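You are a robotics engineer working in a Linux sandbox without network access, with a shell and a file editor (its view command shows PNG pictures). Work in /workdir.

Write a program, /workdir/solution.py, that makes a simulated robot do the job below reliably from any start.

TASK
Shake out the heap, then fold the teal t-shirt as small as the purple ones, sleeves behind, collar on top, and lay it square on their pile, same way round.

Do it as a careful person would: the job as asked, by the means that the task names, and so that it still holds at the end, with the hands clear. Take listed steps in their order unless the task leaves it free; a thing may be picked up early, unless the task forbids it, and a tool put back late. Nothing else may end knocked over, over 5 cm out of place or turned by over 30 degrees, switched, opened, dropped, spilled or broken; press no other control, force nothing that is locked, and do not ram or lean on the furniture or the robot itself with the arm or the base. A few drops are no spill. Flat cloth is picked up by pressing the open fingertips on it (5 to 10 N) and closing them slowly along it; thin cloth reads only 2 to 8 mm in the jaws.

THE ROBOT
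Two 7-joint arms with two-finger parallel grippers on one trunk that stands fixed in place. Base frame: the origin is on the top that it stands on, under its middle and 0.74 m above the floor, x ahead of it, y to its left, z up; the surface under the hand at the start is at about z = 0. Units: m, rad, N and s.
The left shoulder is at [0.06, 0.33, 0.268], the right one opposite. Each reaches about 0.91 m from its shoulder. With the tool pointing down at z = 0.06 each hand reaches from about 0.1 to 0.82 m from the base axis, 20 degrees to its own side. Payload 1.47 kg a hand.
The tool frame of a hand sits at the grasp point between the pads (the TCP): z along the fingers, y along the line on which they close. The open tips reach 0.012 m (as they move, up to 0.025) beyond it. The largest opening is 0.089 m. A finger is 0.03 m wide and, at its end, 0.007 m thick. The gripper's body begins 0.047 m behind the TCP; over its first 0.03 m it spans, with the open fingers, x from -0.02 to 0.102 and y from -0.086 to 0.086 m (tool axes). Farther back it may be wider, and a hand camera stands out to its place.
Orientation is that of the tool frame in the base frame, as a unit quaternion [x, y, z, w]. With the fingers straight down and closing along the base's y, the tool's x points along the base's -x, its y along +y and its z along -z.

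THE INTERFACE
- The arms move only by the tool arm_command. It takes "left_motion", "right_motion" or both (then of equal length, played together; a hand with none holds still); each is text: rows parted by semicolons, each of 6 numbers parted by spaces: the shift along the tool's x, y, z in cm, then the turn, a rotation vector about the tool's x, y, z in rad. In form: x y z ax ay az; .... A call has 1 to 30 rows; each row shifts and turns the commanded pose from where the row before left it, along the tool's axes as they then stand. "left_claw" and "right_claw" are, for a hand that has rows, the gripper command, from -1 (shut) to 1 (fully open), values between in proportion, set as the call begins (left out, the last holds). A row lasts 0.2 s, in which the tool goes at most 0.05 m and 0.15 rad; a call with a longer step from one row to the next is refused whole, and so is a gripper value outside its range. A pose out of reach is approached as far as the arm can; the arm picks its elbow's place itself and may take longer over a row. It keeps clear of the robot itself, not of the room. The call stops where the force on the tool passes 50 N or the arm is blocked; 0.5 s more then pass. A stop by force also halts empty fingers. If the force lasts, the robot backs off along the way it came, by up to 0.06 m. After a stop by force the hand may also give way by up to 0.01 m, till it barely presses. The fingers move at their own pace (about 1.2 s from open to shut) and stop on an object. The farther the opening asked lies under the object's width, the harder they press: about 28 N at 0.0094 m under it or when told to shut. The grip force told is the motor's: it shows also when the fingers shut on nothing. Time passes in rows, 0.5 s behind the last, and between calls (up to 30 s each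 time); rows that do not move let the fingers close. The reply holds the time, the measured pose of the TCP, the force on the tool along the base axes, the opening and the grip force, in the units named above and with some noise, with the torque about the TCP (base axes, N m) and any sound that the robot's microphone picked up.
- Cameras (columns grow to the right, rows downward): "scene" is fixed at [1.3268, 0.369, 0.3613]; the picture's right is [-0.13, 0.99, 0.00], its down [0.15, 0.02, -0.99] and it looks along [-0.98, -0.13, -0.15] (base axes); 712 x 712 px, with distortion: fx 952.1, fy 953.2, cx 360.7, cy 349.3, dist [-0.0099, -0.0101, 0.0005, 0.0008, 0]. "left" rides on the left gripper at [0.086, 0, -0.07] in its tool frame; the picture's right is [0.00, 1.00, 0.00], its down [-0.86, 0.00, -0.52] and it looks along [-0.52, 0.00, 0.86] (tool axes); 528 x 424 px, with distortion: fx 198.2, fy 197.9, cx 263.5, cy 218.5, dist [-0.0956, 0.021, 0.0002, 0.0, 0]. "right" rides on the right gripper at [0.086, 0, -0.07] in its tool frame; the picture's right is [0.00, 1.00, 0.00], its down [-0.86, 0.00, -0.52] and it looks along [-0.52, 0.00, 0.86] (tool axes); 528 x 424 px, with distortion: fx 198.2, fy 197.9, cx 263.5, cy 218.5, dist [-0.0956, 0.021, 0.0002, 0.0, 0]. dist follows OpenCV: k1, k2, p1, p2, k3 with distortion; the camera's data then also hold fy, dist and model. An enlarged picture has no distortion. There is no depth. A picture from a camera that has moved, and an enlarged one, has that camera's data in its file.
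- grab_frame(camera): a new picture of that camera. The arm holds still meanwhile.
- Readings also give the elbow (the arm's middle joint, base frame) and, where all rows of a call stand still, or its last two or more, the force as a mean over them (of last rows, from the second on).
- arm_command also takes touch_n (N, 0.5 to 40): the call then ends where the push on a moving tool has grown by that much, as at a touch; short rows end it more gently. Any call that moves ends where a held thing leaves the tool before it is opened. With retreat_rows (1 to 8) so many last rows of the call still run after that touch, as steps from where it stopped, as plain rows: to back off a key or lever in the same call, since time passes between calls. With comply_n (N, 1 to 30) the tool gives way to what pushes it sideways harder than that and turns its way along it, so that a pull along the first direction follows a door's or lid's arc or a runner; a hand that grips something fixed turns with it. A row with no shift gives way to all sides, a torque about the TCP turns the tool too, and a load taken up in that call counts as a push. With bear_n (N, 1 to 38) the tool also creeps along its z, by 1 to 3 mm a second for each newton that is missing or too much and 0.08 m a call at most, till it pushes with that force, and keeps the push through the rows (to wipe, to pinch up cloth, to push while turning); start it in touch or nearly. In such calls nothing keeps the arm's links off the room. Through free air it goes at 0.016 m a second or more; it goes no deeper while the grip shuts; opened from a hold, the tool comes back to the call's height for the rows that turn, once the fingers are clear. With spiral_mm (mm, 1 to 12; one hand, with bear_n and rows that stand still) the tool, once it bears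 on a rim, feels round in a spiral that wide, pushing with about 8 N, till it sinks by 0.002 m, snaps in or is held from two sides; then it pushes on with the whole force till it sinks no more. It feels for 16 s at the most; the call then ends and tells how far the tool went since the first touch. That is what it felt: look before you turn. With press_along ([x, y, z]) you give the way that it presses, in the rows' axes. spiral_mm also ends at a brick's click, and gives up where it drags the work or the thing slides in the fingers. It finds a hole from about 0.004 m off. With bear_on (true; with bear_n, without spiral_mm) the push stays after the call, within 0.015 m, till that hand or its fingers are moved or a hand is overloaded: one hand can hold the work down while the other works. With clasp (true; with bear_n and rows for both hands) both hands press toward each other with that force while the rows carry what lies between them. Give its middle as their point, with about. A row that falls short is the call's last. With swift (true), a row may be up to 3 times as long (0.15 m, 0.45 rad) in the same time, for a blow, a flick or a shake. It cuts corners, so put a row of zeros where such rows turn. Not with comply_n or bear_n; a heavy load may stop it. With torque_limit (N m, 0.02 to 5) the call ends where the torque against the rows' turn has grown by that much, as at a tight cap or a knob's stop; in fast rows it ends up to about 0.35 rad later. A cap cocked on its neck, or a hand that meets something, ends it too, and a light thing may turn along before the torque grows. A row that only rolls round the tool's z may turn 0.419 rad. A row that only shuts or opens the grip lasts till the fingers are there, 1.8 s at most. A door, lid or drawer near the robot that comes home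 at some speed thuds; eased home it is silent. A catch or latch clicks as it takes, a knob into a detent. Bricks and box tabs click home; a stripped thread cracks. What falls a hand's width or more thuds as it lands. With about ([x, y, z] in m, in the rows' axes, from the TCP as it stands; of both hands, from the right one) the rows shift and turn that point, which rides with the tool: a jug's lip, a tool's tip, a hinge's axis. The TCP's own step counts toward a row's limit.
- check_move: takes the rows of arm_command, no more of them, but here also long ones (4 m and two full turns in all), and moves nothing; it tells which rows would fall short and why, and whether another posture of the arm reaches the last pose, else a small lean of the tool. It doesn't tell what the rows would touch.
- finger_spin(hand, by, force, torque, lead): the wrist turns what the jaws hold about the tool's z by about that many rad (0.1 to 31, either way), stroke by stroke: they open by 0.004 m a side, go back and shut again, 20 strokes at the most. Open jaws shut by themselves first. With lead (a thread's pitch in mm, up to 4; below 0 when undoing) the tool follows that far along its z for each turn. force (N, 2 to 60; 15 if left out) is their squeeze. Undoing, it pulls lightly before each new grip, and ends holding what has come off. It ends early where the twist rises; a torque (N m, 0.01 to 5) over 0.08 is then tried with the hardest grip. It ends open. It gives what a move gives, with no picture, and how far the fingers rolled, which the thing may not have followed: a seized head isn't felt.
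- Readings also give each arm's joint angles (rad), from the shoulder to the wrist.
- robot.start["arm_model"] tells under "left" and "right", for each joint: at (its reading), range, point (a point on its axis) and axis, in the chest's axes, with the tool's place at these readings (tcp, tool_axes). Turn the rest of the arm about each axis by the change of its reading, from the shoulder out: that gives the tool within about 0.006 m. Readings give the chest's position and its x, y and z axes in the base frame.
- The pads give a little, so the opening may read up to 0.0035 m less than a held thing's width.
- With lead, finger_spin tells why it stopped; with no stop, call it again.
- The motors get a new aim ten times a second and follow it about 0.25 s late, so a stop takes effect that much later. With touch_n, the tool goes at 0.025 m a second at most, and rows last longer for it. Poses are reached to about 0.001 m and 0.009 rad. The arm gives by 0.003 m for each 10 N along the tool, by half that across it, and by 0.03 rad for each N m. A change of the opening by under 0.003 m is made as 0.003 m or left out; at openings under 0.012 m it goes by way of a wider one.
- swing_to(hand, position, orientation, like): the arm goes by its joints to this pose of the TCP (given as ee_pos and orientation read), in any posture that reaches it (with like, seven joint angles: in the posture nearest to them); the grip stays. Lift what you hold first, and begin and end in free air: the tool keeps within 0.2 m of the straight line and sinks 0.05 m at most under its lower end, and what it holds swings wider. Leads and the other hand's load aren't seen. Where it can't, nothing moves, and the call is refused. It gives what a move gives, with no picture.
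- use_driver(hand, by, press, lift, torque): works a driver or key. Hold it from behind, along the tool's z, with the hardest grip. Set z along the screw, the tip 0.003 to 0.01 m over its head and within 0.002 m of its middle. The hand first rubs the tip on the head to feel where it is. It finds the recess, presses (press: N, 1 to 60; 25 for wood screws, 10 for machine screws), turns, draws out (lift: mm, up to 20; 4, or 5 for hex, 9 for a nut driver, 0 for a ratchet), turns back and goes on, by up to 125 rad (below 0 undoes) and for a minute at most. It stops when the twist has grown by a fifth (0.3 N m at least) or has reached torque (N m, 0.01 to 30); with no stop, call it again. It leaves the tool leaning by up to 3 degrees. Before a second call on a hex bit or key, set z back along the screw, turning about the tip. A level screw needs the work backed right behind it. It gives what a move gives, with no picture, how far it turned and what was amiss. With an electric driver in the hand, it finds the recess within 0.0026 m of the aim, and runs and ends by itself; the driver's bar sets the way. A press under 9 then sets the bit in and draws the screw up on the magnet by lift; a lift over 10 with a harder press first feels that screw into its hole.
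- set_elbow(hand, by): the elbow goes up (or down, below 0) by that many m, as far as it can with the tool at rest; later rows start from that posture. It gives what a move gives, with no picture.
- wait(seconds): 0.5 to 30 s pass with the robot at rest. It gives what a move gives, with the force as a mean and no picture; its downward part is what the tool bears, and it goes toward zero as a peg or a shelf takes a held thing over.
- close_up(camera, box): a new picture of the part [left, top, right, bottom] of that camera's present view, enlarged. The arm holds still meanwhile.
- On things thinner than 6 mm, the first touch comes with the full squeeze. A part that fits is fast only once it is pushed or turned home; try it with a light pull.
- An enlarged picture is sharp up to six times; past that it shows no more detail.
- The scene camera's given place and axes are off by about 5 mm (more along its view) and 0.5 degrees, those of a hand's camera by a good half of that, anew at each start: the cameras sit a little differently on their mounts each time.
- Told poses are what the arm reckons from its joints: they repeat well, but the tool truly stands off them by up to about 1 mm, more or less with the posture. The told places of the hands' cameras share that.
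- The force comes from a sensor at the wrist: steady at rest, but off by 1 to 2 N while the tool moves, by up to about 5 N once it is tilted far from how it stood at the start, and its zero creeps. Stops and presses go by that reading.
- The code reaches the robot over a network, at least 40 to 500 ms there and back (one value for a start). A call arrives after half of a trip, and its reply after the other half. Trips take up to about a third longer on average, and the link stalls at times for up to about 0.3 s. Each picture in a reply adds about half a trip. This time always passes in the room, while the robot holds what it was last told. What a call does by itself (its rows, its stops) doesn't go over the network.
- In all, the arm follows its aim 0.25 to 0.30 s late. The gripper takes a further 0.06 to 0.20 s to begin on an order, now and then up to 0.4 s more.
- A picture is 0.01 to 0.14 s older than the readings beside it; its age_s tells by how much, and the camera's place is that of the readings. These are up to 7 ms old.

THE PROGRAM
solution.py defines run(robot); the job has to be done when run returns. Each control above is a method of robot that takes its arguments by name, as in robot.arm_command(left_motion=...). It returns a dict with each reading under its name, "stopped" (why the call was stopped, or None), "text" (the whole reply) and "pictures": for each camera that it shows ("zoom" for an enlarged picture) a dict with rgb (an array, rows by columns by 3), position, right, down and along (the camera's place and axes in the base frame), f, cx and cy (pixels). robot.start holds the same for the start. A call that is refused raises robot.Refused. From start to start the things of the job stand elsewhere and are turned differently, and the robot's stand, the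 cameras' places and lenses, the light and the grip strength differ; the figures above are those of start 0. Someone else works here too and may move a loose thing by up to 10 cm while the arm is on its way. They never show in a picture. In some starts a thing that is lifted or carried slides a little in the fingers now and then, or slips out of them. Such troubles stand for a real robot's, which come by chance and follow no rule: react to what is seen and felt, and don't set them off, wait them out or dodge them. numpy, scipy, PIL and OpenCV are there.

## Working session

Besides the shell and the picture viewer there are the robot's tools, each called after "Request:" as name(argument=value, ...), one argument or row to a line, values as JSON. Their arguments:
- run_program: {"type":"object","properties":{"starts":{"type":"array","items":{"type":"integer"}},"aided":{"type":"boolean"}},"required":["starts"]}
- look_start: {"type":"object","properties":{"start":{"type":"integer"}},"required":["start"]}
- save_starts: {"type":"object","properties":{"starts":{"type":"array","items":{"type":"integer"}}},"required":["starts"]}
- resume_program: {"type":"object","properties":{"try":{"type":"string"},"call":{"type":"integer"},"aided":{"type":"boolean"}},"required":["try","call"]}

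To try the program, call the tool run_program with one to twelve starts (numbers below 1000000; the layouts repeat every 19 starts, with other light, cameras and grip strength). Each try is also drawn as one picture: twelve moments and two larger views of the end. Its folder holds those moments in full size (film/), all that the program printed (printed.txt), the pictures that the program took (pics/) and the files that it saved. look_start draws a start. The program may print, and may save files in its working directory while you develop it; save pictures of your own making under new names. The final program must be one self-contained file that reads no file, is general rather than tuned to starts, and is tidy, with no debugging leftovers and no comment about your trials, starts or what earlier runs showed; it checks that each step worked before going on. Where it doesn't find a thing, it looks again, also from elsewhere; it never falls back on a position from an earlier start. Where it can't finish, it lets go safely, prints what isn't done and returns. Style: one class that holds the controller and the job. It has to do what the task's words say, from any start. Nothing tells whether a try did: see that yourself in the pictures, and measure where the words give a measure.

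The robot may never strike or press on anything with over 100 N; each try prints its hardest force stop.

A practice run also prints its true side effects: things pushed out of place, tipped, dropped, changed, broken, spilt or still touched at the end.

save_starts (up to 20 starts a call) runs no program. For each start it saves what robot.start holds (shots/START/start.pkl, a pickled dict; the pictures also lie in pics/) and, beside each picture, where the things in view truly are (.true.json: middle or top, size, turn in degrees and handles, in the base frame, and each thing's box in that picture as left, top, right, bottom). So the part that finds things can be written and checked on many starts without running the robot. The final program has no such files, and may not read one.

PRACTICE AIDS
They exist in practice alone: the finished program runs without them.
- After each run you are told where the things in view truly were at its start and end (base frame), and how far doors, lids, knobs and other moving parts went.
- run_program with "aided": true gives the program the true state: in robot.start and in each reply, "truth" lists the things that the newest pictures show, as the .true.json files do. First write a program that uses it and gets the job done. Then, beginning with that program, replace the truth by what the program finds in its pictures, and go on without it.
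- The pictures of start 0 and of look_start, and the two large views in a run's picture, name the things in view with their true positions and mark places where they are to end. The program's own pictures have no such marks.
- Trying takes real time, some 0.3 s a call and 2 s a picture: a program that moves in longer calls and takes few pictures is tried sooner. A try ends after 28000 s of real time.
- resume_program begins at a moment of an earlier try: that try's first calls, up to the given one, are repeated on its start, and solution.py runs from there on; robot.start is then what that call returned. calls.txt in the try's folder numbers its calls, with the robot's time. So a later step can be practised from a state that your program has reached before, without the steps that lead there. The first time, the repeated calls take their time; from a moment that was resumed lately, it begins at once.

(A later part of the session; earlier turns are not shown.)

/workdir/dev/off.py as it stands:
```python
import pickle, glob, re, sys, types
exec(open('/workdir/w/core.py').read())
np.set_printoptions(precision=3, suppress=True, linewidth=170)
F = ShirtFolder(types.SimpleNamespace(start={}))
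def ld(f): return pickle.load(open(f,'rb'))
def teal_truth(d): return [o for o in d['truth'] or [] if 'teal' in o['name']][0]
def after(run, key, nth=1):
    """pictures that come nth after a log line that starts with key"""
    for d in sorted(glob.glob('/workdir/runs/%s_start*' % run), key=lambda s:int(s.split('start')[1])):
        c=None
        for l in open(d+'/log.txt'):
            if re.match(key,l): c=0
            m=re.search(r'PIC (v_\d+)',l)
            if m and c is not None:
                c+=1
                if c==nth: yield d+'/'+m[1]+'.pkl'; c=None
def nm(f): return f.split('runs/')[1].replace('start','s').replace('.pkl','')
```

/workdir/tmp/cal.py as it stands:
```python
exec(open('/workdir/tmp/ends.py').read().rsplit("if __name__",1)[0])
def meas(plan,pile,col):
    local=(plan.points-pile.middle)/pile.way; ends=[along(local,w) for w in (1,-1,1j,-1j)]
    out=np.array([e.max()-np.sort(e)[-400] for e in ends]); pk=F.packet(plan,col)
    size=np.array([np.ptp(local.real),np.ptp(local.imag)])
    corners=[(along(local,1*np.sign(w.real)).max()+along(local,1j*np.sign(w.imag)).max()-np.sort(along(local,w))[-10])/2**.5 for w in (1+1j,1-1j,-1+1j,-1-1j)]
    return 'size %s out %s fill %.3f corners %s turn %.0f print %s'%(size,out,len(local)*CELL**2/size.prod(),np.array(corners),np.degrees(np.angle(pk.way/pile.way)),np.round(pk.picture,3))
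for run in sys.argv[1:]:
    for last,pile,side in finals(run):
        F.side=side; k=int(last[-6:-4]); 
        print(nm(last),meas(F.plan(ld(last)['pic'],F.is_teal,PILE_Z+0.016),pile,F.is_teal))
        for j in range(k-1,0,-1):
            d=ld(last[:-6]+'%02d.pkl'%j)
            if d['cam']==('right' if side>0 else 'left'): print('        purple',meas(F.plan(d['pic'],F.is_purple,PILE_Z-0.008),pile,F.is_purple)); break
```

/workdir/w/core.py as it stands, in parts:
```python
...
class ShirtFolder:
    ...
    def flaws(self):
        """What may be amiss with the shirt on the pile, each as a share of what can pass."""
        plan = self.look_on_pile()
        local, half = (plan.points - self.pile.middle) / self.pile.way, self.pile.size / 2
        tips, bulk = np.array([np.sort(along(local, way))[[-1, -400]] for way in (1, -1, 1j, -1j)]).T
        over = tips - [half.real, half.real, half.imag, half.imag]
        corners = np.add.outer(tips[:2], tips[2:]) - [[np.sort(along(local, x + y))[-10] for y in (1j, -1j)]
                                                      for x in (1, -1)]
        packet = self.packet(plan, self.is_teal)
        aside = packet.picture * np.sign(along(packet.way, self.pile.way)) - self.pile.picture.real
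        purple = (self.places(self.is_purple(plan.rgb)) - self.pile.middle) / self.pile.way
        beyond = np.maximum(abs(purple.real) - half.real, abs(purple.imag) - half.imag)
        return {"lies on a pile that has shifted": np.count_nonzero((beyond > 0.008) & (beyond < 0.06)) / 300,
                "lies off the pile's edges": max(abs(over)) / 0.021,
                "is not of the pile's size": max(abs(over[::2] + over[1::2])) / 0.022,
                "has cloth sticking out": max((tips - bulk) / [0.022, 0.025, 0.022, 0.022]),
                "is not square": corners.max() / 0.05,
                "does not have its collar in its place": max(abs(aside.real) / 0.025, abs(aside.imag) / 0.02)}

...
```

```bash
cd /workdir; w/lg.sh 033 | sed 's/lies on a pile that has shifted/shift/; s/lies off the pile.s edges/edges/; s/is not of the pile.s size/size/; s/has cloth sticking out/out/; s/is not square/sq/; s/does not have its collar in its place/collar/'; python3 tmp/ends.py 033; python3 tmp/cal.py 033 | grep -v purple
```

```text
=== 033_start22: t=452.8/2653 elbow -0.11 | v01#3 | v02#6 | v03#9 DRAG | v04#22 SPREAD | v05#40 c(-11 0.92) SPREAD | v06#58 c(-151 0.94) SPREAD FOLD_FIRST_SIDE | v07#76 o(-87 0.81) o(-83 0.83) o(-83 0.83) !the shirt does not lie open RECOVER | v08#85 c(-57 0.93) DRAG | v09#98 SPREAD | v10#116 c(-147 0.95) SPREAD FOLD_FIRST_SIDE | v11#134 S(-62 0.95 -49 1.00 flat) p0.004 SPREAD | v12#153 S(-56 0.98 -41 1.00 flat) n-0.099 n-0.066 FOLD_SECOND_SIDE n-0.099 n-0.066 | v13#164 | v14#175 o(-46 0.73) FOLD_IN_HALF LAY_ON_PILE | v15#192 | v16#196 | v17#214 
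   = flaws {shift:0.000 edges:0.592 size:0.526 out:0.591 sq:0.888 collar:0.202}
 * pile [(0.306,0.045) (0.999,-0.043) (0.229,0.189) (0.054,-0.006)] 1 0.5490000000000002 | v18#215
=== 033_start23: t=505.8/2860 elbow -0.09 | v01#3 | v02#6 | v03#9 DRAG !the fingers did not catch the cloth RECOVER | v04#33 DRAG | v05#46 SPREAD | v06#64 c(-96 0.91) DRAG | v07#77 SPREAD | v08#95 c(-12 0.91) SPREAD | v09#114 c(-148 0.92) SPREAD FOLD_FIRST_SIDE | v10#132 S(-63 0.95 -70 0.93 ROLL) p0.000 SPREAD | v11#151 S(-81 0.95 -84 1.00 flat) n-0.055 n-0.137 SPREAD | v12#180 S(-56 0.98 -45 1.00 flat) n-0.087 n-0.071 FOLD_SECOND_SIDE n-0.087 n-0.071 | v13#191 | v14#202 o(-50 0.78) FOLD_IN_HALF LAY_ON_PILE | v15#219 | v16#223 | v17#241 
   = flaws {shift:0.000 edges:0.839 size:1.535 out:1.000 sq:1.259 collar:0.766}
 * pile [(0.343,0.053) (0.935,0.353) (0.231,0.190) (0.054,-0.006)] 1 0.5550000000000002 | v18#242
=== 033_start24: t=314.1/2032 elbow -0.10 | v01#3 | v02#6 | v03#9 DRAG | v04#22 SPREAD | v05#40 c(100 0.91) DRAG | v06#53 SPREAD | v07#71 c(-142 0.95) SPREAD FOLD_FIRST_SIDE | v08#89 S(-61 0.95 -51 1.00 flat) p0.004 SPREAD | v09#108 S(-64 0.93 -50 1.00 flat) n-0.080 n-0.068 FOLD_SECOND_SIDE n-0.080 n-0.068 | v10#119 | v11#130 o(-53 0.76) FOLD_IN_HALF LAY_ON_PILE | v12#147 | v13#151 | v14#168 
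   = flaws {shift:0.000 edges:0.521 size:0.618 out:0.913 sq:0.755 collar:0.561}
 * pile [(0.316,0.031) (0.927,-0.375) (0.234,0.194) (0.056,-0.005)] 1 0.5490000000000002 | v15#169
=== 033_start31: t=737.0/3949 elbow -0.12 | v01#3 | v02#6 | v03#9 DRAG | v04#22 SPREAD | v05#40 c(-158 0.95) SPREAD FOLD_FIRST_SIDE | v06#59 S(-60 0.98 -50 1.00 flat) p0.004 SPREAD | v07#78 S(-60 0.95 -44 1.00 flat) n-0.090 n-0.065 FOLD_SECOND_SIDE n-0.090 n-0.065 | v08#89 | v09#100 o(-47 0.84) FOLD_IN_HALF LAY_ON_PILE | v10#117 | v11#121 | v12#138 
   = flaws {shift:0.000 edges:1.380 size:0.264 out:0.797 sq:0.916 collar:0.165}
 * pile [(0.360,0.037) (0.990,-0.141) (0.230,0.188) (0.055,-0.006)] 1 0.5450000000000002 | v13#139 | v14#143 TAKE_OFF_PILE | v15#146 | v16#161 DRAG | v17#174 SPREAD | v18#192 c(70 0.92) DRAG | v19#205 SPREAD | v20#223 c(-152 0.94) SPREAD FOLD_FIRST_SIDE | v21#241 S(-62 0.98 -47 1.00 flat) p0.004 SPREAD | v22#260 S(-61 0.95 -48 1.00 flat) n-0.077 n-0.070 FOLD_SECOND_SIDE n-0.077 n-0.070 | v23#271 | v24#282 o(-56 0.88) FOLD_IN_HALF LAY_ON_PILE | v25#299 | v26#303 | v27#320 
   = flaws {shift:0.000 edges:0.193 size:0.301 out:0.647 sq:0.640 collar:0.341}
 * pile [(0.361,0.037) (0.989,-0.150) (0.228,0.189) (0.054,-0.005)] 1 0.5450000000000002 | v28#321
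=== 033_start32: t=590.8/3245 elbow -0.12 | v01#3 | v02#6 | v03#8 | v04#11 DRAG | v05#24 SPREAD | v06#42 c(-11 0.93) SPREAD | v07#61 c(-146 0.94) SPREAD FOLD_FIRST_SIDE | v08#79 o(-64 0.80) S(-56 0.98 -64 0.80 ROLL) p0.004 SPREAD | v09#98 S(-82 0.98 -81 1.00 flat) n-0.073 n-0.159 SPREAD | v10#116 S(-83 0.88 -72 1.00 flat) n-0.056 n-0.130 SPREAD | v11#135 S(-65 0.98 -57 1.00 flat) n-0.100 n-0.100 FOLD_SECOND_SIDE n-0.100 n-0.100 | v12#146 | v13#157 o(-58 0.93) FOLD_IN_HALF !the right hand did not get there RECOVER !the left hand did not get there | v14#184 DRAG | v15#207 SPREAD | v16#225 c(-94 0.92) SPREAD FOLD_FIRST_SIDE | v17#243 S(-57 0.98 -50 1.00 flat) p0.004 SPREAD | v18#262 S(-55 0.98 -44 1.00 flat) n-0.091 n-0.065 FOLD_SECOND_SIDE n-0.091 n-0.065 | v19#273 | v20#284 o(-48 0.77) FOLD_IN_HALF !the right hand did not get there RECOVER
=== 033_start33: t=252.5/1604 elbow -0.11 | v01#3 | v02#6 | v03#9 DRAG | v04#22 SPREAD | v05#40 c(-149 0.95) SPREAD FOLD_FIRST_SIDE | v06#58 S(-63 0.90 -53 1.00 flat) p0.004 SPREAD | v07#77 S(-59 0.95 -46 1.00 flat) n-0.095 n-0.064 FOLD_SECOND_SIDE n-0.095 n-0.064 | v08#88 | v09#99 o(-50 0.69) FOLD_IN_HALF LAY_ON_PILE | v10#116 | v11#120 | v12#137 
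   = flaws {shift:0.000 edges:0.818 size:0.965 out:0.787 sq:1.011 collar:0.367}
 * pile [(0.328,0.031) (0.936,0.351) (0.232,0.191) (0.055,-0.005)] 1 0.5530000000000002 | v13#138
=== 033_start34: t=385.6/2330 elbow -0.10 | v01#3 | v02#6 | v03#9 DRAG | v04#22 DRAG | v05#36 SPREAD | v06#54 c(-26 0.94) SPREAD | v07#73 c(-149 0.92) SPREAD FOLD_FIRST_SIDE | v08#91 S(-67 0.88 -61 1.00 ROLL) p0.000 SPREAD | v09#115 S(-78 0.98 -72 1.00 flat) n-0.078 n-0.134 SPREAD | v10#134 S(-62 0.95 -49 1.00 flat) n-0.075 n-0.074 FOLD_SECOND_SIDE n-0.075 n-0.074 | v11#146 | v12#157 o(-53 0.84) FOLD_IN_HALF LAY_ON_PILE | v13#174 | v14#178 | v15#195 
   = flaws {shift:0.000 edges:0.193 size:0.292 out:0.871 sq:0.871 collar:0.221}
 * pile [(0.380,0.006) (0.995,-0.105) (0.233,0.191) (0.054,-0.007)] 1 0.5490000000000002 | v16#196
=== 033_start35: t=345.1/2175 elbow -0.12 | v01#3 | v02#6 | v03#8 | v04#11 DRAG | v05#24 SPREAD | v06#42 c(-148 0.94) SPREAD FOLD_FIRST_SIDE | v07#60 o(-65 0.87) S(-59 0.95 -65 0.87 ROLL) p0.004 SPREAD | v08#79 S(-78 0.98 -78 1.00 flat) n-0.076 n-0.161 SPREAD | v09#97 S(-81 0.93 -70 1.00 flat) n-0.066 n-0.142 SPREAD | v10#116 S(-64 0.98 -60 1.00 flat) n-0.097 n-0.091 FOLD_SECOND_SIDE n-0.097 n-0.091 | v11#127 | v12#138 o(-60 0.84) FOLD_IN_HALF LAY_ON_PILE | v13#160 | v14#164 | v15#181 
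   = flaws {shift:0.000 edges:0.707 size:0.267 out:1.155 sq:0.956 collar:1.144}
 * pile [(0.302,-0.046) (0.985,-0.170) (0.231,0.190) (0.055,-0.005)] 1 0.5530000000000002 | v16#182
=== 033_start37: t=396.6/2483 elbow -0.13 | v01#3 | v02#6 | v03#9 DRAG | v04#22 SPREAD | v05#40 c(-159 0.93) SPREAD FOLD_FIRST_SIDE | v06#59 o(-97 0.61) o(-97 0.61) o(-98 0.61) !the shirt does not lie open RECOVER | v07#68 c(-64 0.94) DRAG | v08#81 SPREAD | v09#99 c(-149 0.94) SPREAD FOLD_FIRST_SIDE | v10#117 S(-61 0.98 -49 1.00 flat) p0.004 SPREAD | v11#136 S(-57 0.98 -47 1.00 flat) n-0.089 n-0.072 FOLD_SECOND_SIDE n-0.089 n-0.072 | v12#147 | v13#158 o(-51 0.83) FOLD_IN_HALF LAY_ON_PILE | v14#175 | v15#179 | v16#196 
   = flaws {shift:0.000 edges:0.228 size:0.172 out:0.881 sq:0.827 collar:0.270}
 * pile [(0.346,-0.013) (0.878,0.479) (0.231,0.189) (0.054,-0.006)] 1 0.5490000000000002 | v17#197
=== 033_start112: t=436.4/2641 elbow -0.12 | v01#3 | v02#6 | v03#8 | v04#11 DRAG | v05#24 DRAG | v06#37 SPREAD | v07#60 c(-175 0.94) SPREAD FOLD_FIRST_SIDE | v08#78 o(-108 0.80) S(-87 0.98 -108 0.80 ROLL) p0.003 SPREAD | v09#107 S(-111 0.93 -112 1.00 flat) n-0.046 n-0.127 SPREAD | v10#130 S(-106 0.98 -99 1.00 flat) n-0.061 n-0.128 SPREAD | v11#149 S(-78 0.93 -72 1.00 flat) n-0.081 n-0.085 FOLD_SECOND_SIDE n-0.081 n-0.085 | v12#160 | v13#171 o(-76 1.00) FOLD_IN_HALF LAY_ON_PILE | v14#188 | v15#192 | v16#203 | v17#210 
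   = flaws {shift:0.000 edges:0.292 size:0.442 out:0.725 sq:0.599 collar:0.575}
 * pile [(0.212,-0.078) (-1.000,0.022) (0.229,0.190) (0.055,0.001)] -1 0.6490000000000004 | v18#211
=== 033_start131: t=587.0/3081 elbow -0.13 | v01#3 | v02#6 | v03#8 | v04#11 DRAG | v05#24 DRAG | v06#37 SPREAD | v07#55 c(-177 0.95) SPREAD FOLD_FIRST_SIDE | v08#73 S(-93 0.95 -89 0.93 ROLL) p0.004 SPREAD | v09#97 S(-113 0.90 -106 1.00 flat) n-0.054 n-0.147 SPREAD | v10#116 S(-109 0.93 -103 1.00 flat) n-0.031 n-0.109 SPREAD | v11#135 S(-86 0.88 -78 1.00 flat) n-0.036 n-0.076 SPREAD | v12#153 S(-110 0.88 -106 1.00 flat) n-0.013 n-0.118 SPREAD | v13#172 S(-80 0.98 -85 1.00 flat) n-0.037 n-0.066 SPREAD | v14#190 o(-104 0.76) o(-104 0.76) o(-104 0.76) S(-104 0.76 -104 1.00 ROLL) n-0.029 n-0.124 !the first side is not folded straight RECOVER | v15#199 c(-108 0.91) SPREAD FOLD_FIRST_SIDE | v16#217 o(-100 0.56) S(-67 0.95 -82 1.00 ROLL) p0.000 SPREAD | v17#236 o(-100 0.71) o(-100 0.71) o(-100 0.71) !the shirt does not lie open RECOVER | v18#245 c(-112 0.90) SPREAD FOLD_FIRST_SIDE | v19#264 o(-69 0.78) o(-98 0.56) o(-69 0.78) !the shirt does not lie open RECOVER | v20#273 c(172 0.81) DRAG | v21#286 SPREAD | v22#304 DRAG
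=== 033_start150: t=762.5/3919 elbow -0.12 | v01#3 | v02#6 | v03#8 | v04#11 DRAG | v05#24 DRAG | v06#37 SPREAD | v07#55 c(-26 0.89) SPREAD FOLD_FIRST_SIDE | v08#78 o(-116 0.51) o(-116 0.51) o(-47 0.66) !the shirt does not lie open RECOVER | v09#87 c(156 0.86) DRAG | v10#100 DRAG | v11#113 DRAG | v12#126 DRAG | v13#139 SPREAD | v14#157 c(-48 0.94) SPREAD | v15#176 c(-179 0.93) SPREAD FOLD_FIRST_SIDE | v16#199 o(-103 0.76) o(-103 0.76) o(-103 0.76) !the shirt does not lie open RECOVER | v17#208 c(-79 0.89) SPREAD FOLD_FIRST_SIDE | v18#226 o(-88 0.87) S(-76 0.95 -88 0.87 ROLL) p0.000 SPREAD | v19#245 o(-113 0.85) o(-113 0.85) o(-113 0.85) S(-113 0.85 -101 1.00 ROLL) n-0.039 n-0.128 SPREAD | v20#263 S(-108 0.95 -101 1.00 flat) n-0.047 n-0.101 SPREAD | v21#286 S(-108 0.90 -101 1.00 flat) n-0.039 n-0.123 SPREAD | v22#310 S(-82 0.95 -82 1.00 flat) n-0.054 n-0.076 FOLD_SECOND_SIDE n-0.054 n-0.076 | v23#321 | v24#332 o(-80 0.88) FOLD_IN_HALF LAY_ON_PILE | v25#354 | v26#358 | v27#370 | v28#377 
   = flaws {shift:0.000 edges:0.199 size:0.348 out:0.778 sq:0.651 collar:0.554}
 * pile [(0.208,-0.080) (-0.999,0.044) (0.233,0.191) (0.056,0.001)] -1 0.6410000000000003 | v29#378
033_s22/v_17 size [0.218 0.191] out [0.012 0.015 0.01  0.012] fill 0.924 corners [0.009 0.014 0.015 0.031] turn -1 print (0.049+0.004j)
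033_s23/v_17 size [0.23  0.224] out [0.015 0.022 0.022 0.017] fill 0.796 corners [0.024 0.025 0.04  0.045] turn -2 print (0.035-0.004j)
033_s24/v_14 size [0.241 0.207] out [0.02  0.02  0.019 0.013] fill 0.833 corners [0.027 0.023 0.025 0.025] turn -2 print (0.041-0.008j)
033_s31/v_12 size [0.224 0.193] out [0.016 0.019 0.013 0.018] fill 0.854 corners [0.018 0.018 0.013 0.032] turn -5 print (0.051+0.002j)
033_s31/v_27 size [0.221 0.191] out [0.014 0.015 0.011 0.011] fill 0.916 corners [0.016 0.016 0.011 0.023] turn -3 print (0.046+0.005j)
033_s33/v_12 size [0.226 0.212] out [0.017 0.017 0.015 0.017] fill 0.841 corners [0.015 0.024 0.026 0.036] turn -4 print (0.051+0.007j)
033_s34/v_15 size [0.232 0.197] out [0.016 0.022 0.013 0.012] fill 0.871 corners [0.013 0.02  0.027 0.031] turn -3 print (0.049-0.003j)
033_s35/v_15 size [0.237 0.195] out [0.013 0.029 0.015 0.01 ] fill 0.851 corners [0.017 0.013 0.028 0.034] turn -2 print (0.026+0.004j)
033_s37/v_16 size [0.234 0.19 ] out [0.014 0.022 0.011 0.011] fill 0.889 corners [0.018 0.018 0.015 0.029] turn -2 print (0.047+0.002j)
033_s112/v_17 size [0.224 0.18 ] out [0.012 0.018 0.016 0.011] fill 0.895 corners [0.019 0.015 0.019 0.021] turn -3 print (0.041-0.003j)
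033_s150/v_28 size [0.225 0.185] out [0.012 0.019 0.017 0.014] fill 0.847 corners [0.023 0.018 0.022 0.023] turn -4 print (0.043-0.008j)
```

View /workdir/tmp/a.jpg

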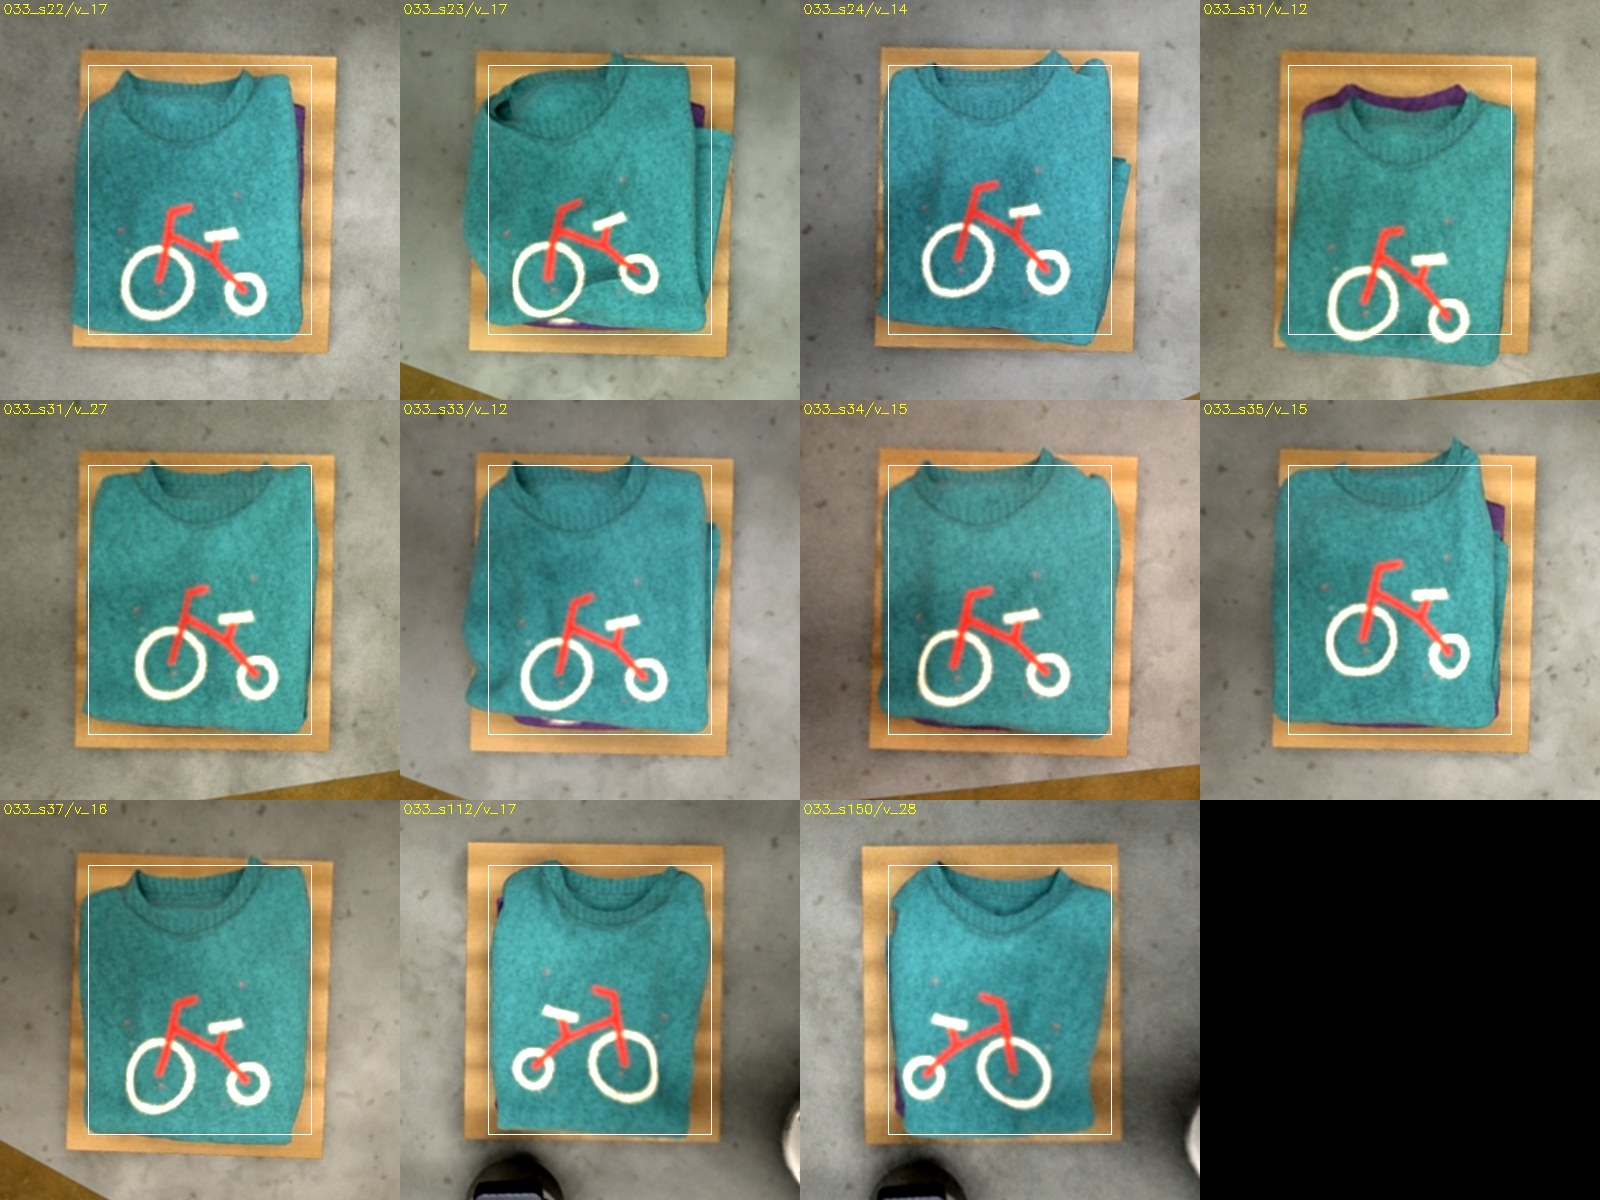

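```bash
cd /workdir; grep -n -A32 "> fold_in_half" runs/033_start32/log.txt | cut -c1-210 | head -90; grep "= packet" runs/033_start32/log.txt; cat tmp/pl.py
```

```text
264:> fold_in_half [plan Fit(O=(0.141,0.575) th=-58 n=0 off=1.000 sc=0.925)] 
265-> pinch [{1:[(0.298,0.199,0.033 y32 l14@62) (-0.536,0.844)] 0:[(0.427,0.257,0.033 y32 l11@172) (-0.536,0.844)]} 0.044 0.500] 
266-  #158 t=312.6/1816 swi l p=[0.445 0.254 0.133] F=[-0.4  0.2 -0.2] w=0.0883 e=[0.12 0.32 0.56] q=[ 0.2  0.  -0.   2.3  0.   1.   0.7]
267-  #159 t=315.2/1818 swi r p=[0.287 0.177 0.134] F=[-0.1  0.3 -0.4] w=0.0252 e=[ 0.11 -0.22  0.54] q=[ 1.1  0.2  0.   2.1 -0.   0.6  0.6]
268-  #160 t=316.8/1823 arm l p=[0.427 0.256 0.036] F=[-1.5 -2.1  6.1] w=0.0449 e=[0.16 0.31 0.55] q=[0.2 0.2 0.  2.4 0.  0.7 0.7]
269-  #160 t=316.8/1823 arm r p=[0.299 0.201 0.039] F=[ 0.3 -0.3  8.1] w=0.0460 e=[ 0.14 -0.16  0.5 ] q=[ 1.1  0.5  0.   2.  -0.1  0.4  0.7]
270-  #161 t=318.1/1833 arm r p=[0.3   0.201 0.037] F=[0.5 1.2 6.7] w=0.0460 e=[ 0.14 -0.16  0.5 ] q=[ 1.1  0.5  0.   2.  -0.1  0.4  0.7]
271-  #162 t=319.8/1852 arm r p=[0.286 0.218 0.029] F=[-0.2 -1.1  5.9] w=0.0000 e=[ 0.14 -0.14  0.49] q=[ 1.2  0.6  0.   2.  -0.1  0.4  0.7]
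272-  #163 t=322.4/1880 arm r p=[0.285 0.219 0.03 ] F=[-2.   1.9  1.6] w=0.0437 e=[ 0.14 -0.14  0.49] q=[ 1.2  0.6  0.   2.  -0.1  0.4  0.7]
273-  #164 t=324.3/1896 arm r p=[0.285 0.218 0.077] F=[-0.2  0.4 -0.3] w=0.0439 e=[ 0.13 -0.17  0.51] q=[ 1.2  0.5  0.   2.  -0.1  0.5  0.7]
274-  #165 t=325.8/1909 arm r p=[0.292 0.208 0.038] F=[-2.6 -2.5  8.3] w=0.0444 e=[ 0.14 -0.15  0.49] q=[ 1.1  0.5  0.   2.  -0.1  0.4  0.7]
275-  #166 t=327.2/1927 arm r p=[0.292 0.208 0.038] F=[-2.4 -2.1  6.8] w=0.0444 e=[ 0.14 -0.15  0.49] q=[ 1.1  0.5  0.   2.  -0.1  0.4  0.7]
276-  #167 t=329.4/1946 arm r p=[0.28  0.226 0.034] F=[-0.4  0.7  1. ] w=0.0060 e=[ 0.14 -0.14  0.49] q=[ 1.2  0.6  0.   1.9 -0.1  0.4  0.7]
277-  #168 t=330.7/1962 arm l p=[0.427 0.256 0.035] F=[-0.5 -2.3  6.6] w=0.0451 e=[0.16 0.31 0.55] q=[0.2 0.2 0.  2.4 0.  0.7 0.7]
278-  #169 t=332.4/1981 arm l p=[0.417 0.274 0.036] F=[ 2.2 -2.4  5.9] w=0.0024 e=[0.15 0.32 0.55] q=[ 0.2  0.1 -0.   2.5  0.   0.7  0.7]
279-  #170 t=334.1/2004 arm l p=[0.474 0.182 0.106] F=[ 0.   0.4 -0.2] w=0.0024 e=[0.15 0.3  0.55] q=[0.2 0.1 0.1 2.2 0.1 0.9 0.8]
280-  #170 t=334.1/2004 arm r p=[0.339 0.133 0.109] F=[-0.3  0.  -0.5] w=0.0048 e=[ 0.12 -0.21  0.54] q=[ 1.1  0.3 -0.1  2.1 -0.1  0.6  0.6]
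281-  #171 t=338.6/2062 arm l p=[0.258 0.524 0.09 ] F=[0.4 0.  0. ] w=0.0019 e=[0.04 0.48 0.53] q=[ 1.1 -0.4 -1.8  2.3 -0.3  1.4  0.1]
282-  #171 t=338.6/2062 arm r p=[0.166 0.406 0.101] F=[ 0.1  0.  -0.8] w=0.0043 e=[ 0.12 -0.08  0.42] q=[1.3 0.8 0.1 1.3 0.2 0.6 0.7]
283-! fold_in_half failed: the right hand did not get there
284-> recover [] 
285-  #172 t=339.9/2072 arm r p=[0.166 0.406 0.102] F=[-0.2  0.3 -0.4] w=0.0244 e=[ 0.12 -0.08  0.43] q=[1.3 0.8 0.1 1.3 0.2 0.6 0.7]
286-  #173 t=340.8/2079 arm r p=[0.165 0.405 0.105] F=[-0.1  0.3 -0.5] w=0.0244 e=[ 0.12 -0.08  0.43] q=[1.3 0.8 0.1 1.3 0.2 0.6 0.7]
287-  #174 t=341.9/2087 arm r p=[0.166 0.398 0.117] F=[ 0.   0.2 -0.5] w=0.0244 e=[ 0.12 -0.09  0.44] q=[1.3 0.8 0.1 1.4 0.2 0.6 0.7]
288-> trail [0] 
289-  #175 t=345.4/2115 arm l p=[0.371 0.622 0.56 ] F=[ 0.2  0.5 -0.8] w=0.0019 e=[0.12 0.31 0.56] q=[ 1.1  0.3 -2.2  1.2  0.3  1.8 -0.2]
290-  #176 t=347.5/2129 arm l p=[0.371 0.622 0.56 ] F=[ 0.2  0.1 -0.9] w=0.0019 e=[0.11 0.31 0.56] q=[ 1.2  0.2 -2.2  1.2  0.3  1.8 -0.2]
291-  #177 t=351.0/2156 arm l p=[0.36  0.451 0.127] F=[0.  0.3 0. ] w=0.0019 e=[0.08 0.17 0.52] q=[ 1.7  0.7 -2.1  2.7  0.7  1.  -0.6]
292-! trail failed: the left hand did not get there
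293-  #178 t=352.3/2168 arm l p=[0.361 0.451 0.128] F=[0.1 0.3 0.1] w=0.0252 e=[0.08 0.17 0.52] q=[ 1.7  0.7 -2.1  2.7  0.7  1.  -0.6]
294-  #179 t=353.1/2175 arm l p=[0.361 0.451 0.128] F=[0.2 0.3 0.2] w=0.0252 e=[0.08 0.17 0.52] q=[ 1.7  0.7 -2.1  2.7  0.7  1.  -0.6]
295-  #180 t=354.0/2176 arm l p=[0.361 0.451 0.128] F=[0.1 0.3 0.4] w=0.0252 e=[0.08 0.17 0.52] q=[ 1.7  0.7 -2.1  2.7  0.7  1.  -0.6]
296-  #181 t=356.1/2178 swi r p=[ 0.4  -0.1   0.35] F=[-0.1  0.4 -0.2] w=0.0244 e=[ 0.04 -0.33  0.57] q=[ 0.4 -0.2  0.2  1.9  0.   1.4 -0. ]
--
455:> fold_in_half [plan Fit(O=(0.119,0.640) th=-48 n=0 off=1.000 sc=0.767)] 
456-> pinch [{1:[(0.331,0.298,0.033 y42 l14@72) (-0.668,0.744)] 0:[(0.446,0.380,0.033 y42 l11@-179) (-0.668,0.744)]} 0.044 0.500] 
457-  #285 t=556.1/3092 swi l p=[0.465 0.38  0.133] F=[0.2 0.5 0.2] w=0.0883 e=[0.13 0.34 0.56] q=[-0.1  0.1  0.   2.2 -0.   1.   0.6]
458-  #286 t=558.7/3094 swi r p=[0.325 0.275 0.134] F=[-0.2  0.5 -0.3] w=0.0248 e=[ 0.14 -0.15  0.49] q=[1.1 0.6 0.  1.6 0.  0.7 0.4]
459-  #287 t=561.0/3101 arm l p=[0.446 0.38  0.033] F=[-0.1  0.1 -0.2] w=0.0444 e=[0.18 0.34 0.54] q=[-0.1  0.2  0.   2.4 -0.   0.7  0.6]
460-  #287 t=561.0/3101 arm r p=[0.331 0.298 0.032] F=[-0.2  0.  -0.1] w=0.0437 e=[ 0.16 -0.1   0.43] q=[1.1 0.8 0.  1.5 0.  0.6 0.4]
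461-  #288 t=562.2/3107 arm r p=[0.331 0.299 0.029] F=[-1.4 -2.2  6.3] w=0.0439 e=[ 0.16 -0.1   0.43] q=[1.2 0.8 0.  1.5 0.  0.6 0.4]
462-  #289 t=564.5/3121 arm r p=[0.315 0.317 0.029] F=[-0.6  0.4  6.2] w=0.0040 e=[ 0.16 -0.09  0.42] q=[1.2 0.9 0.  1.4 0.  0.6 0.4]
463-  #290 t=565.8/3133 arm l p=[0.448 0.378 0.028] F=[-1.2 -2.9  7.2] w=0.0449 e=[0.18 0.34 0.54] q=[-0.1  0.2  0.   2.4 -0.   0.7  0.6]
464-  #291 t=567.5/3147 arm l p=[0.434 0.396 0.028] F=[ 0.3 -0.9  6.5] w=0.0036 e=[0.17 0.35 0.54] q=[-0.1  0.2 -0.   2.4 -0.   0.7  0.6]
465-  #292 t=570.1/3166 arm l p=[0.559 0.255 0.105] F=[-0.2  0.2 -0.3] w=0.0036 e=[0.21 0.32 0.53] q=[0.  0.3 0.1 2.  0.1 0.9 0.8]
466-  #292 t=570.1/3166 arm r p=[0.443 0.176 0.107] F=[-0.2  0.5 -0.4] w=0.0036 e=[ 0.17 -0.17  0.49] q=[ 1.   0.5 -0.1  1.7 -0.   0.7  0.2]
467-  #293 t=574.7/3199 arm l p=[0.29  0.556 0.045] F=[0.5 0.  0. ] w=0.0036 e=[0.18 0.39 0.54] q=[-0.3  0.3 -0.5  2.3  0.1  1.1 -0.1]
468-  #293 t=574.7/3199 arm r p=[0.201 0.447 0.045] F=[-0.4  0.9  0.4] w=0.0036 e=[ 0.13 -0.06  0.37] q=[1.3 1.  0.2 1.2 0.1 0.3 0.5]
469-  #294 t=576.2/3209 arm l p=[0.29  0.555 0.046] F=[ 0.4  0.3 -0.1] w=0.0244 e=[0.18 0.39 0.54] q=[-0.3  0.3 -0.5  2.3  0.1  1.1 -0.1]
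470-  #294 t=576.2/3209 arm r p=[0.201 0.447 0.045] F=[-0.5  0.8  0.3] w=0.0244 e=[ 0.13 -0.06  0.37] q=[1.3 1.  0.2 1.2 0.1 0.3 0.5]
471-  #295 t=578.2/3224 arm l p=[0.278 0.57  0.048] F=[ 0.4  0.  -0.3] w=0.0244 e=[0.18 0.39 0.54] q=[-0.3  0.3 -0.5  2.3  0.1  1.1 -0.2]
472-  #295 t=578.2/3224 arm r p=[0.182 0.47  0.049] F=[-0.2  0.7 -0.3] w=0.0244 e=[ 0.13 -0.05  0.35] q=[ 1.3  1.1  0.2  1.2 -0.1  0.2  0.6]
473-  #296 t=580.2/3235 arm l p=[0.285 0.577 0.082] F=[ 0.3  0.2 -0.7] w=0.0244 e=[0.17 0.38 0.54] q=[-0.1  0.3 -0.7  2.2  0.1  1.2 -0.2]
474-  #296 t=580.2/3235 arm r p=[0.179 0.453 0.069] F=[ 0.   0.7 -0.1] w=0.0244 e=[ 0.13 -0.07  0.38] q=[ 1.3  1.   0.2  1.3 -0.1  0.2  0.6]
475-! fold_in_half failed: the right hand did not get there
476-> recover [] 
477-  #297 t=581.1/3236 arm l p=[0.285 0.577 0.082] F=[ 0.3  0.1 -0.6] w=0.0244 e=[0.17 0.38 0.54] q=[-0.1  0.3 -0.7  2.2  0.1  1.2 -0.2]
478-  #298 t=582.0/3237 arm l p=[0.286 0.577 0.086] F=[ 0.1  0.2 -0.4] w=0.0244 e=[0.17 0.38 0.54] q=[-0.1  0.3 -0.7  2.2  0.1  1.2 -0.2]
479-  #299 t=583.3/3238 arm l p=[0.306 0.594 0.172] F=[ 0.3 -0.1  0.1] w=0.0244 e=[0.15 0.37 0.55] q=[-0.1  0.2 -0.7  2.   0.   1.5 -0.1]
480-  #300 t=584.9/3239 arm r p=[0.18  0.452 0.07 ] F=[-0.2  0.7  0. ] w=0.0244 e=[ 0.13 -0.07  0.39] q=[ 1.3  1.   0.2  1.3 -0.1  0.2  0.6]
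481-  #301 t=585.8/3240 arm r p=[0.179 0.453 0.072] F=[-0.2  0.7 -0.2] w=0.0244 e=[ 0.13 -0.07  0.39] q=[ 1.3  1.   0.2  1.3 -0.1  0.2  0.6]
482-  #302 t=586.7/3241 arm r p=[0.179 0.454 0.072] F=[-0.1  0.9 -0.1] w=0.0244 e=[ 0.13 -0.07  0.39] q=[ 1.3  1.   0.2  1.3 -0.1  0.2  0.6]
483-  #303 t=589.0/3243 swi r p=[ 0.4   -0.101  0.35 ] F=[-0.1  0.7  0.1] w=0.0244 e=[ 0.04 -0.33  0.56] q=[ 0.4 -0.2  0.2  1.9  0.   1.4 -0. ]
484-  #304 t=590.8/3245 swi l p=[0.25 0.75 0.35] F=[ 0.2  0.4 -0.8] w=0.0244 e=[0.07 0.36 0.56] q=[-0.7 -0.1 -0.5  1.8 -0.   1.4 -0. ]
= packet [(0.352,0.098) (0.941,0.340) (0.215,0.178) (0.054,-0.004)]
= packet [(0.352,0.098) (0.940,0.342) (0.214,0.178) (0.054,-0.005)]
# plans (mirrored where the layout is) of run pictures: pl.py RUN START:k,k,k ...
exec(open('/workdir/tmp/ends.py').read().split("if __na"+"me__")[0])
run=sys.argv[1]; ims=[]; cols=6; W=300
for a in sys.argv[2:]:
    if a[0]=='c': cols=int(a[1:]); W=1800//cols; continue
    s,ks=a.split(':')
    for k in ks.split(','):
        f='runs/%s_start%s/v_%02d.pkl'%(run,s,int(k)); sd=side_of(f)
        o,px=view(ld(f),0.39+0.36j if sd<0 else 0.3+0.5j,1,0.006,W,0.36,sd)
        for x in np.arange(0,0.8,0.1):
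            for y in np.arange(0,0.9,0.1): cv2.drawMarker(o,px(complex(x,y)),(255,255,255),cv2.MARKER_CROSS,3)
        cv2.putText(o,nm(f),(3,13),0,0.45,(0,255,255),1); ims.append(o)
mont(ims,'/workdir/tmp/a.jpg',cols,W,W)
```

```bash
cd /workdir; python3 tmp/pl.py 033 32:11,13,14,18,20 23:12,13,14,16 24:9,10,11,13 33:7,8,9,11 35:10,12,14
```

```text
(no output)
```

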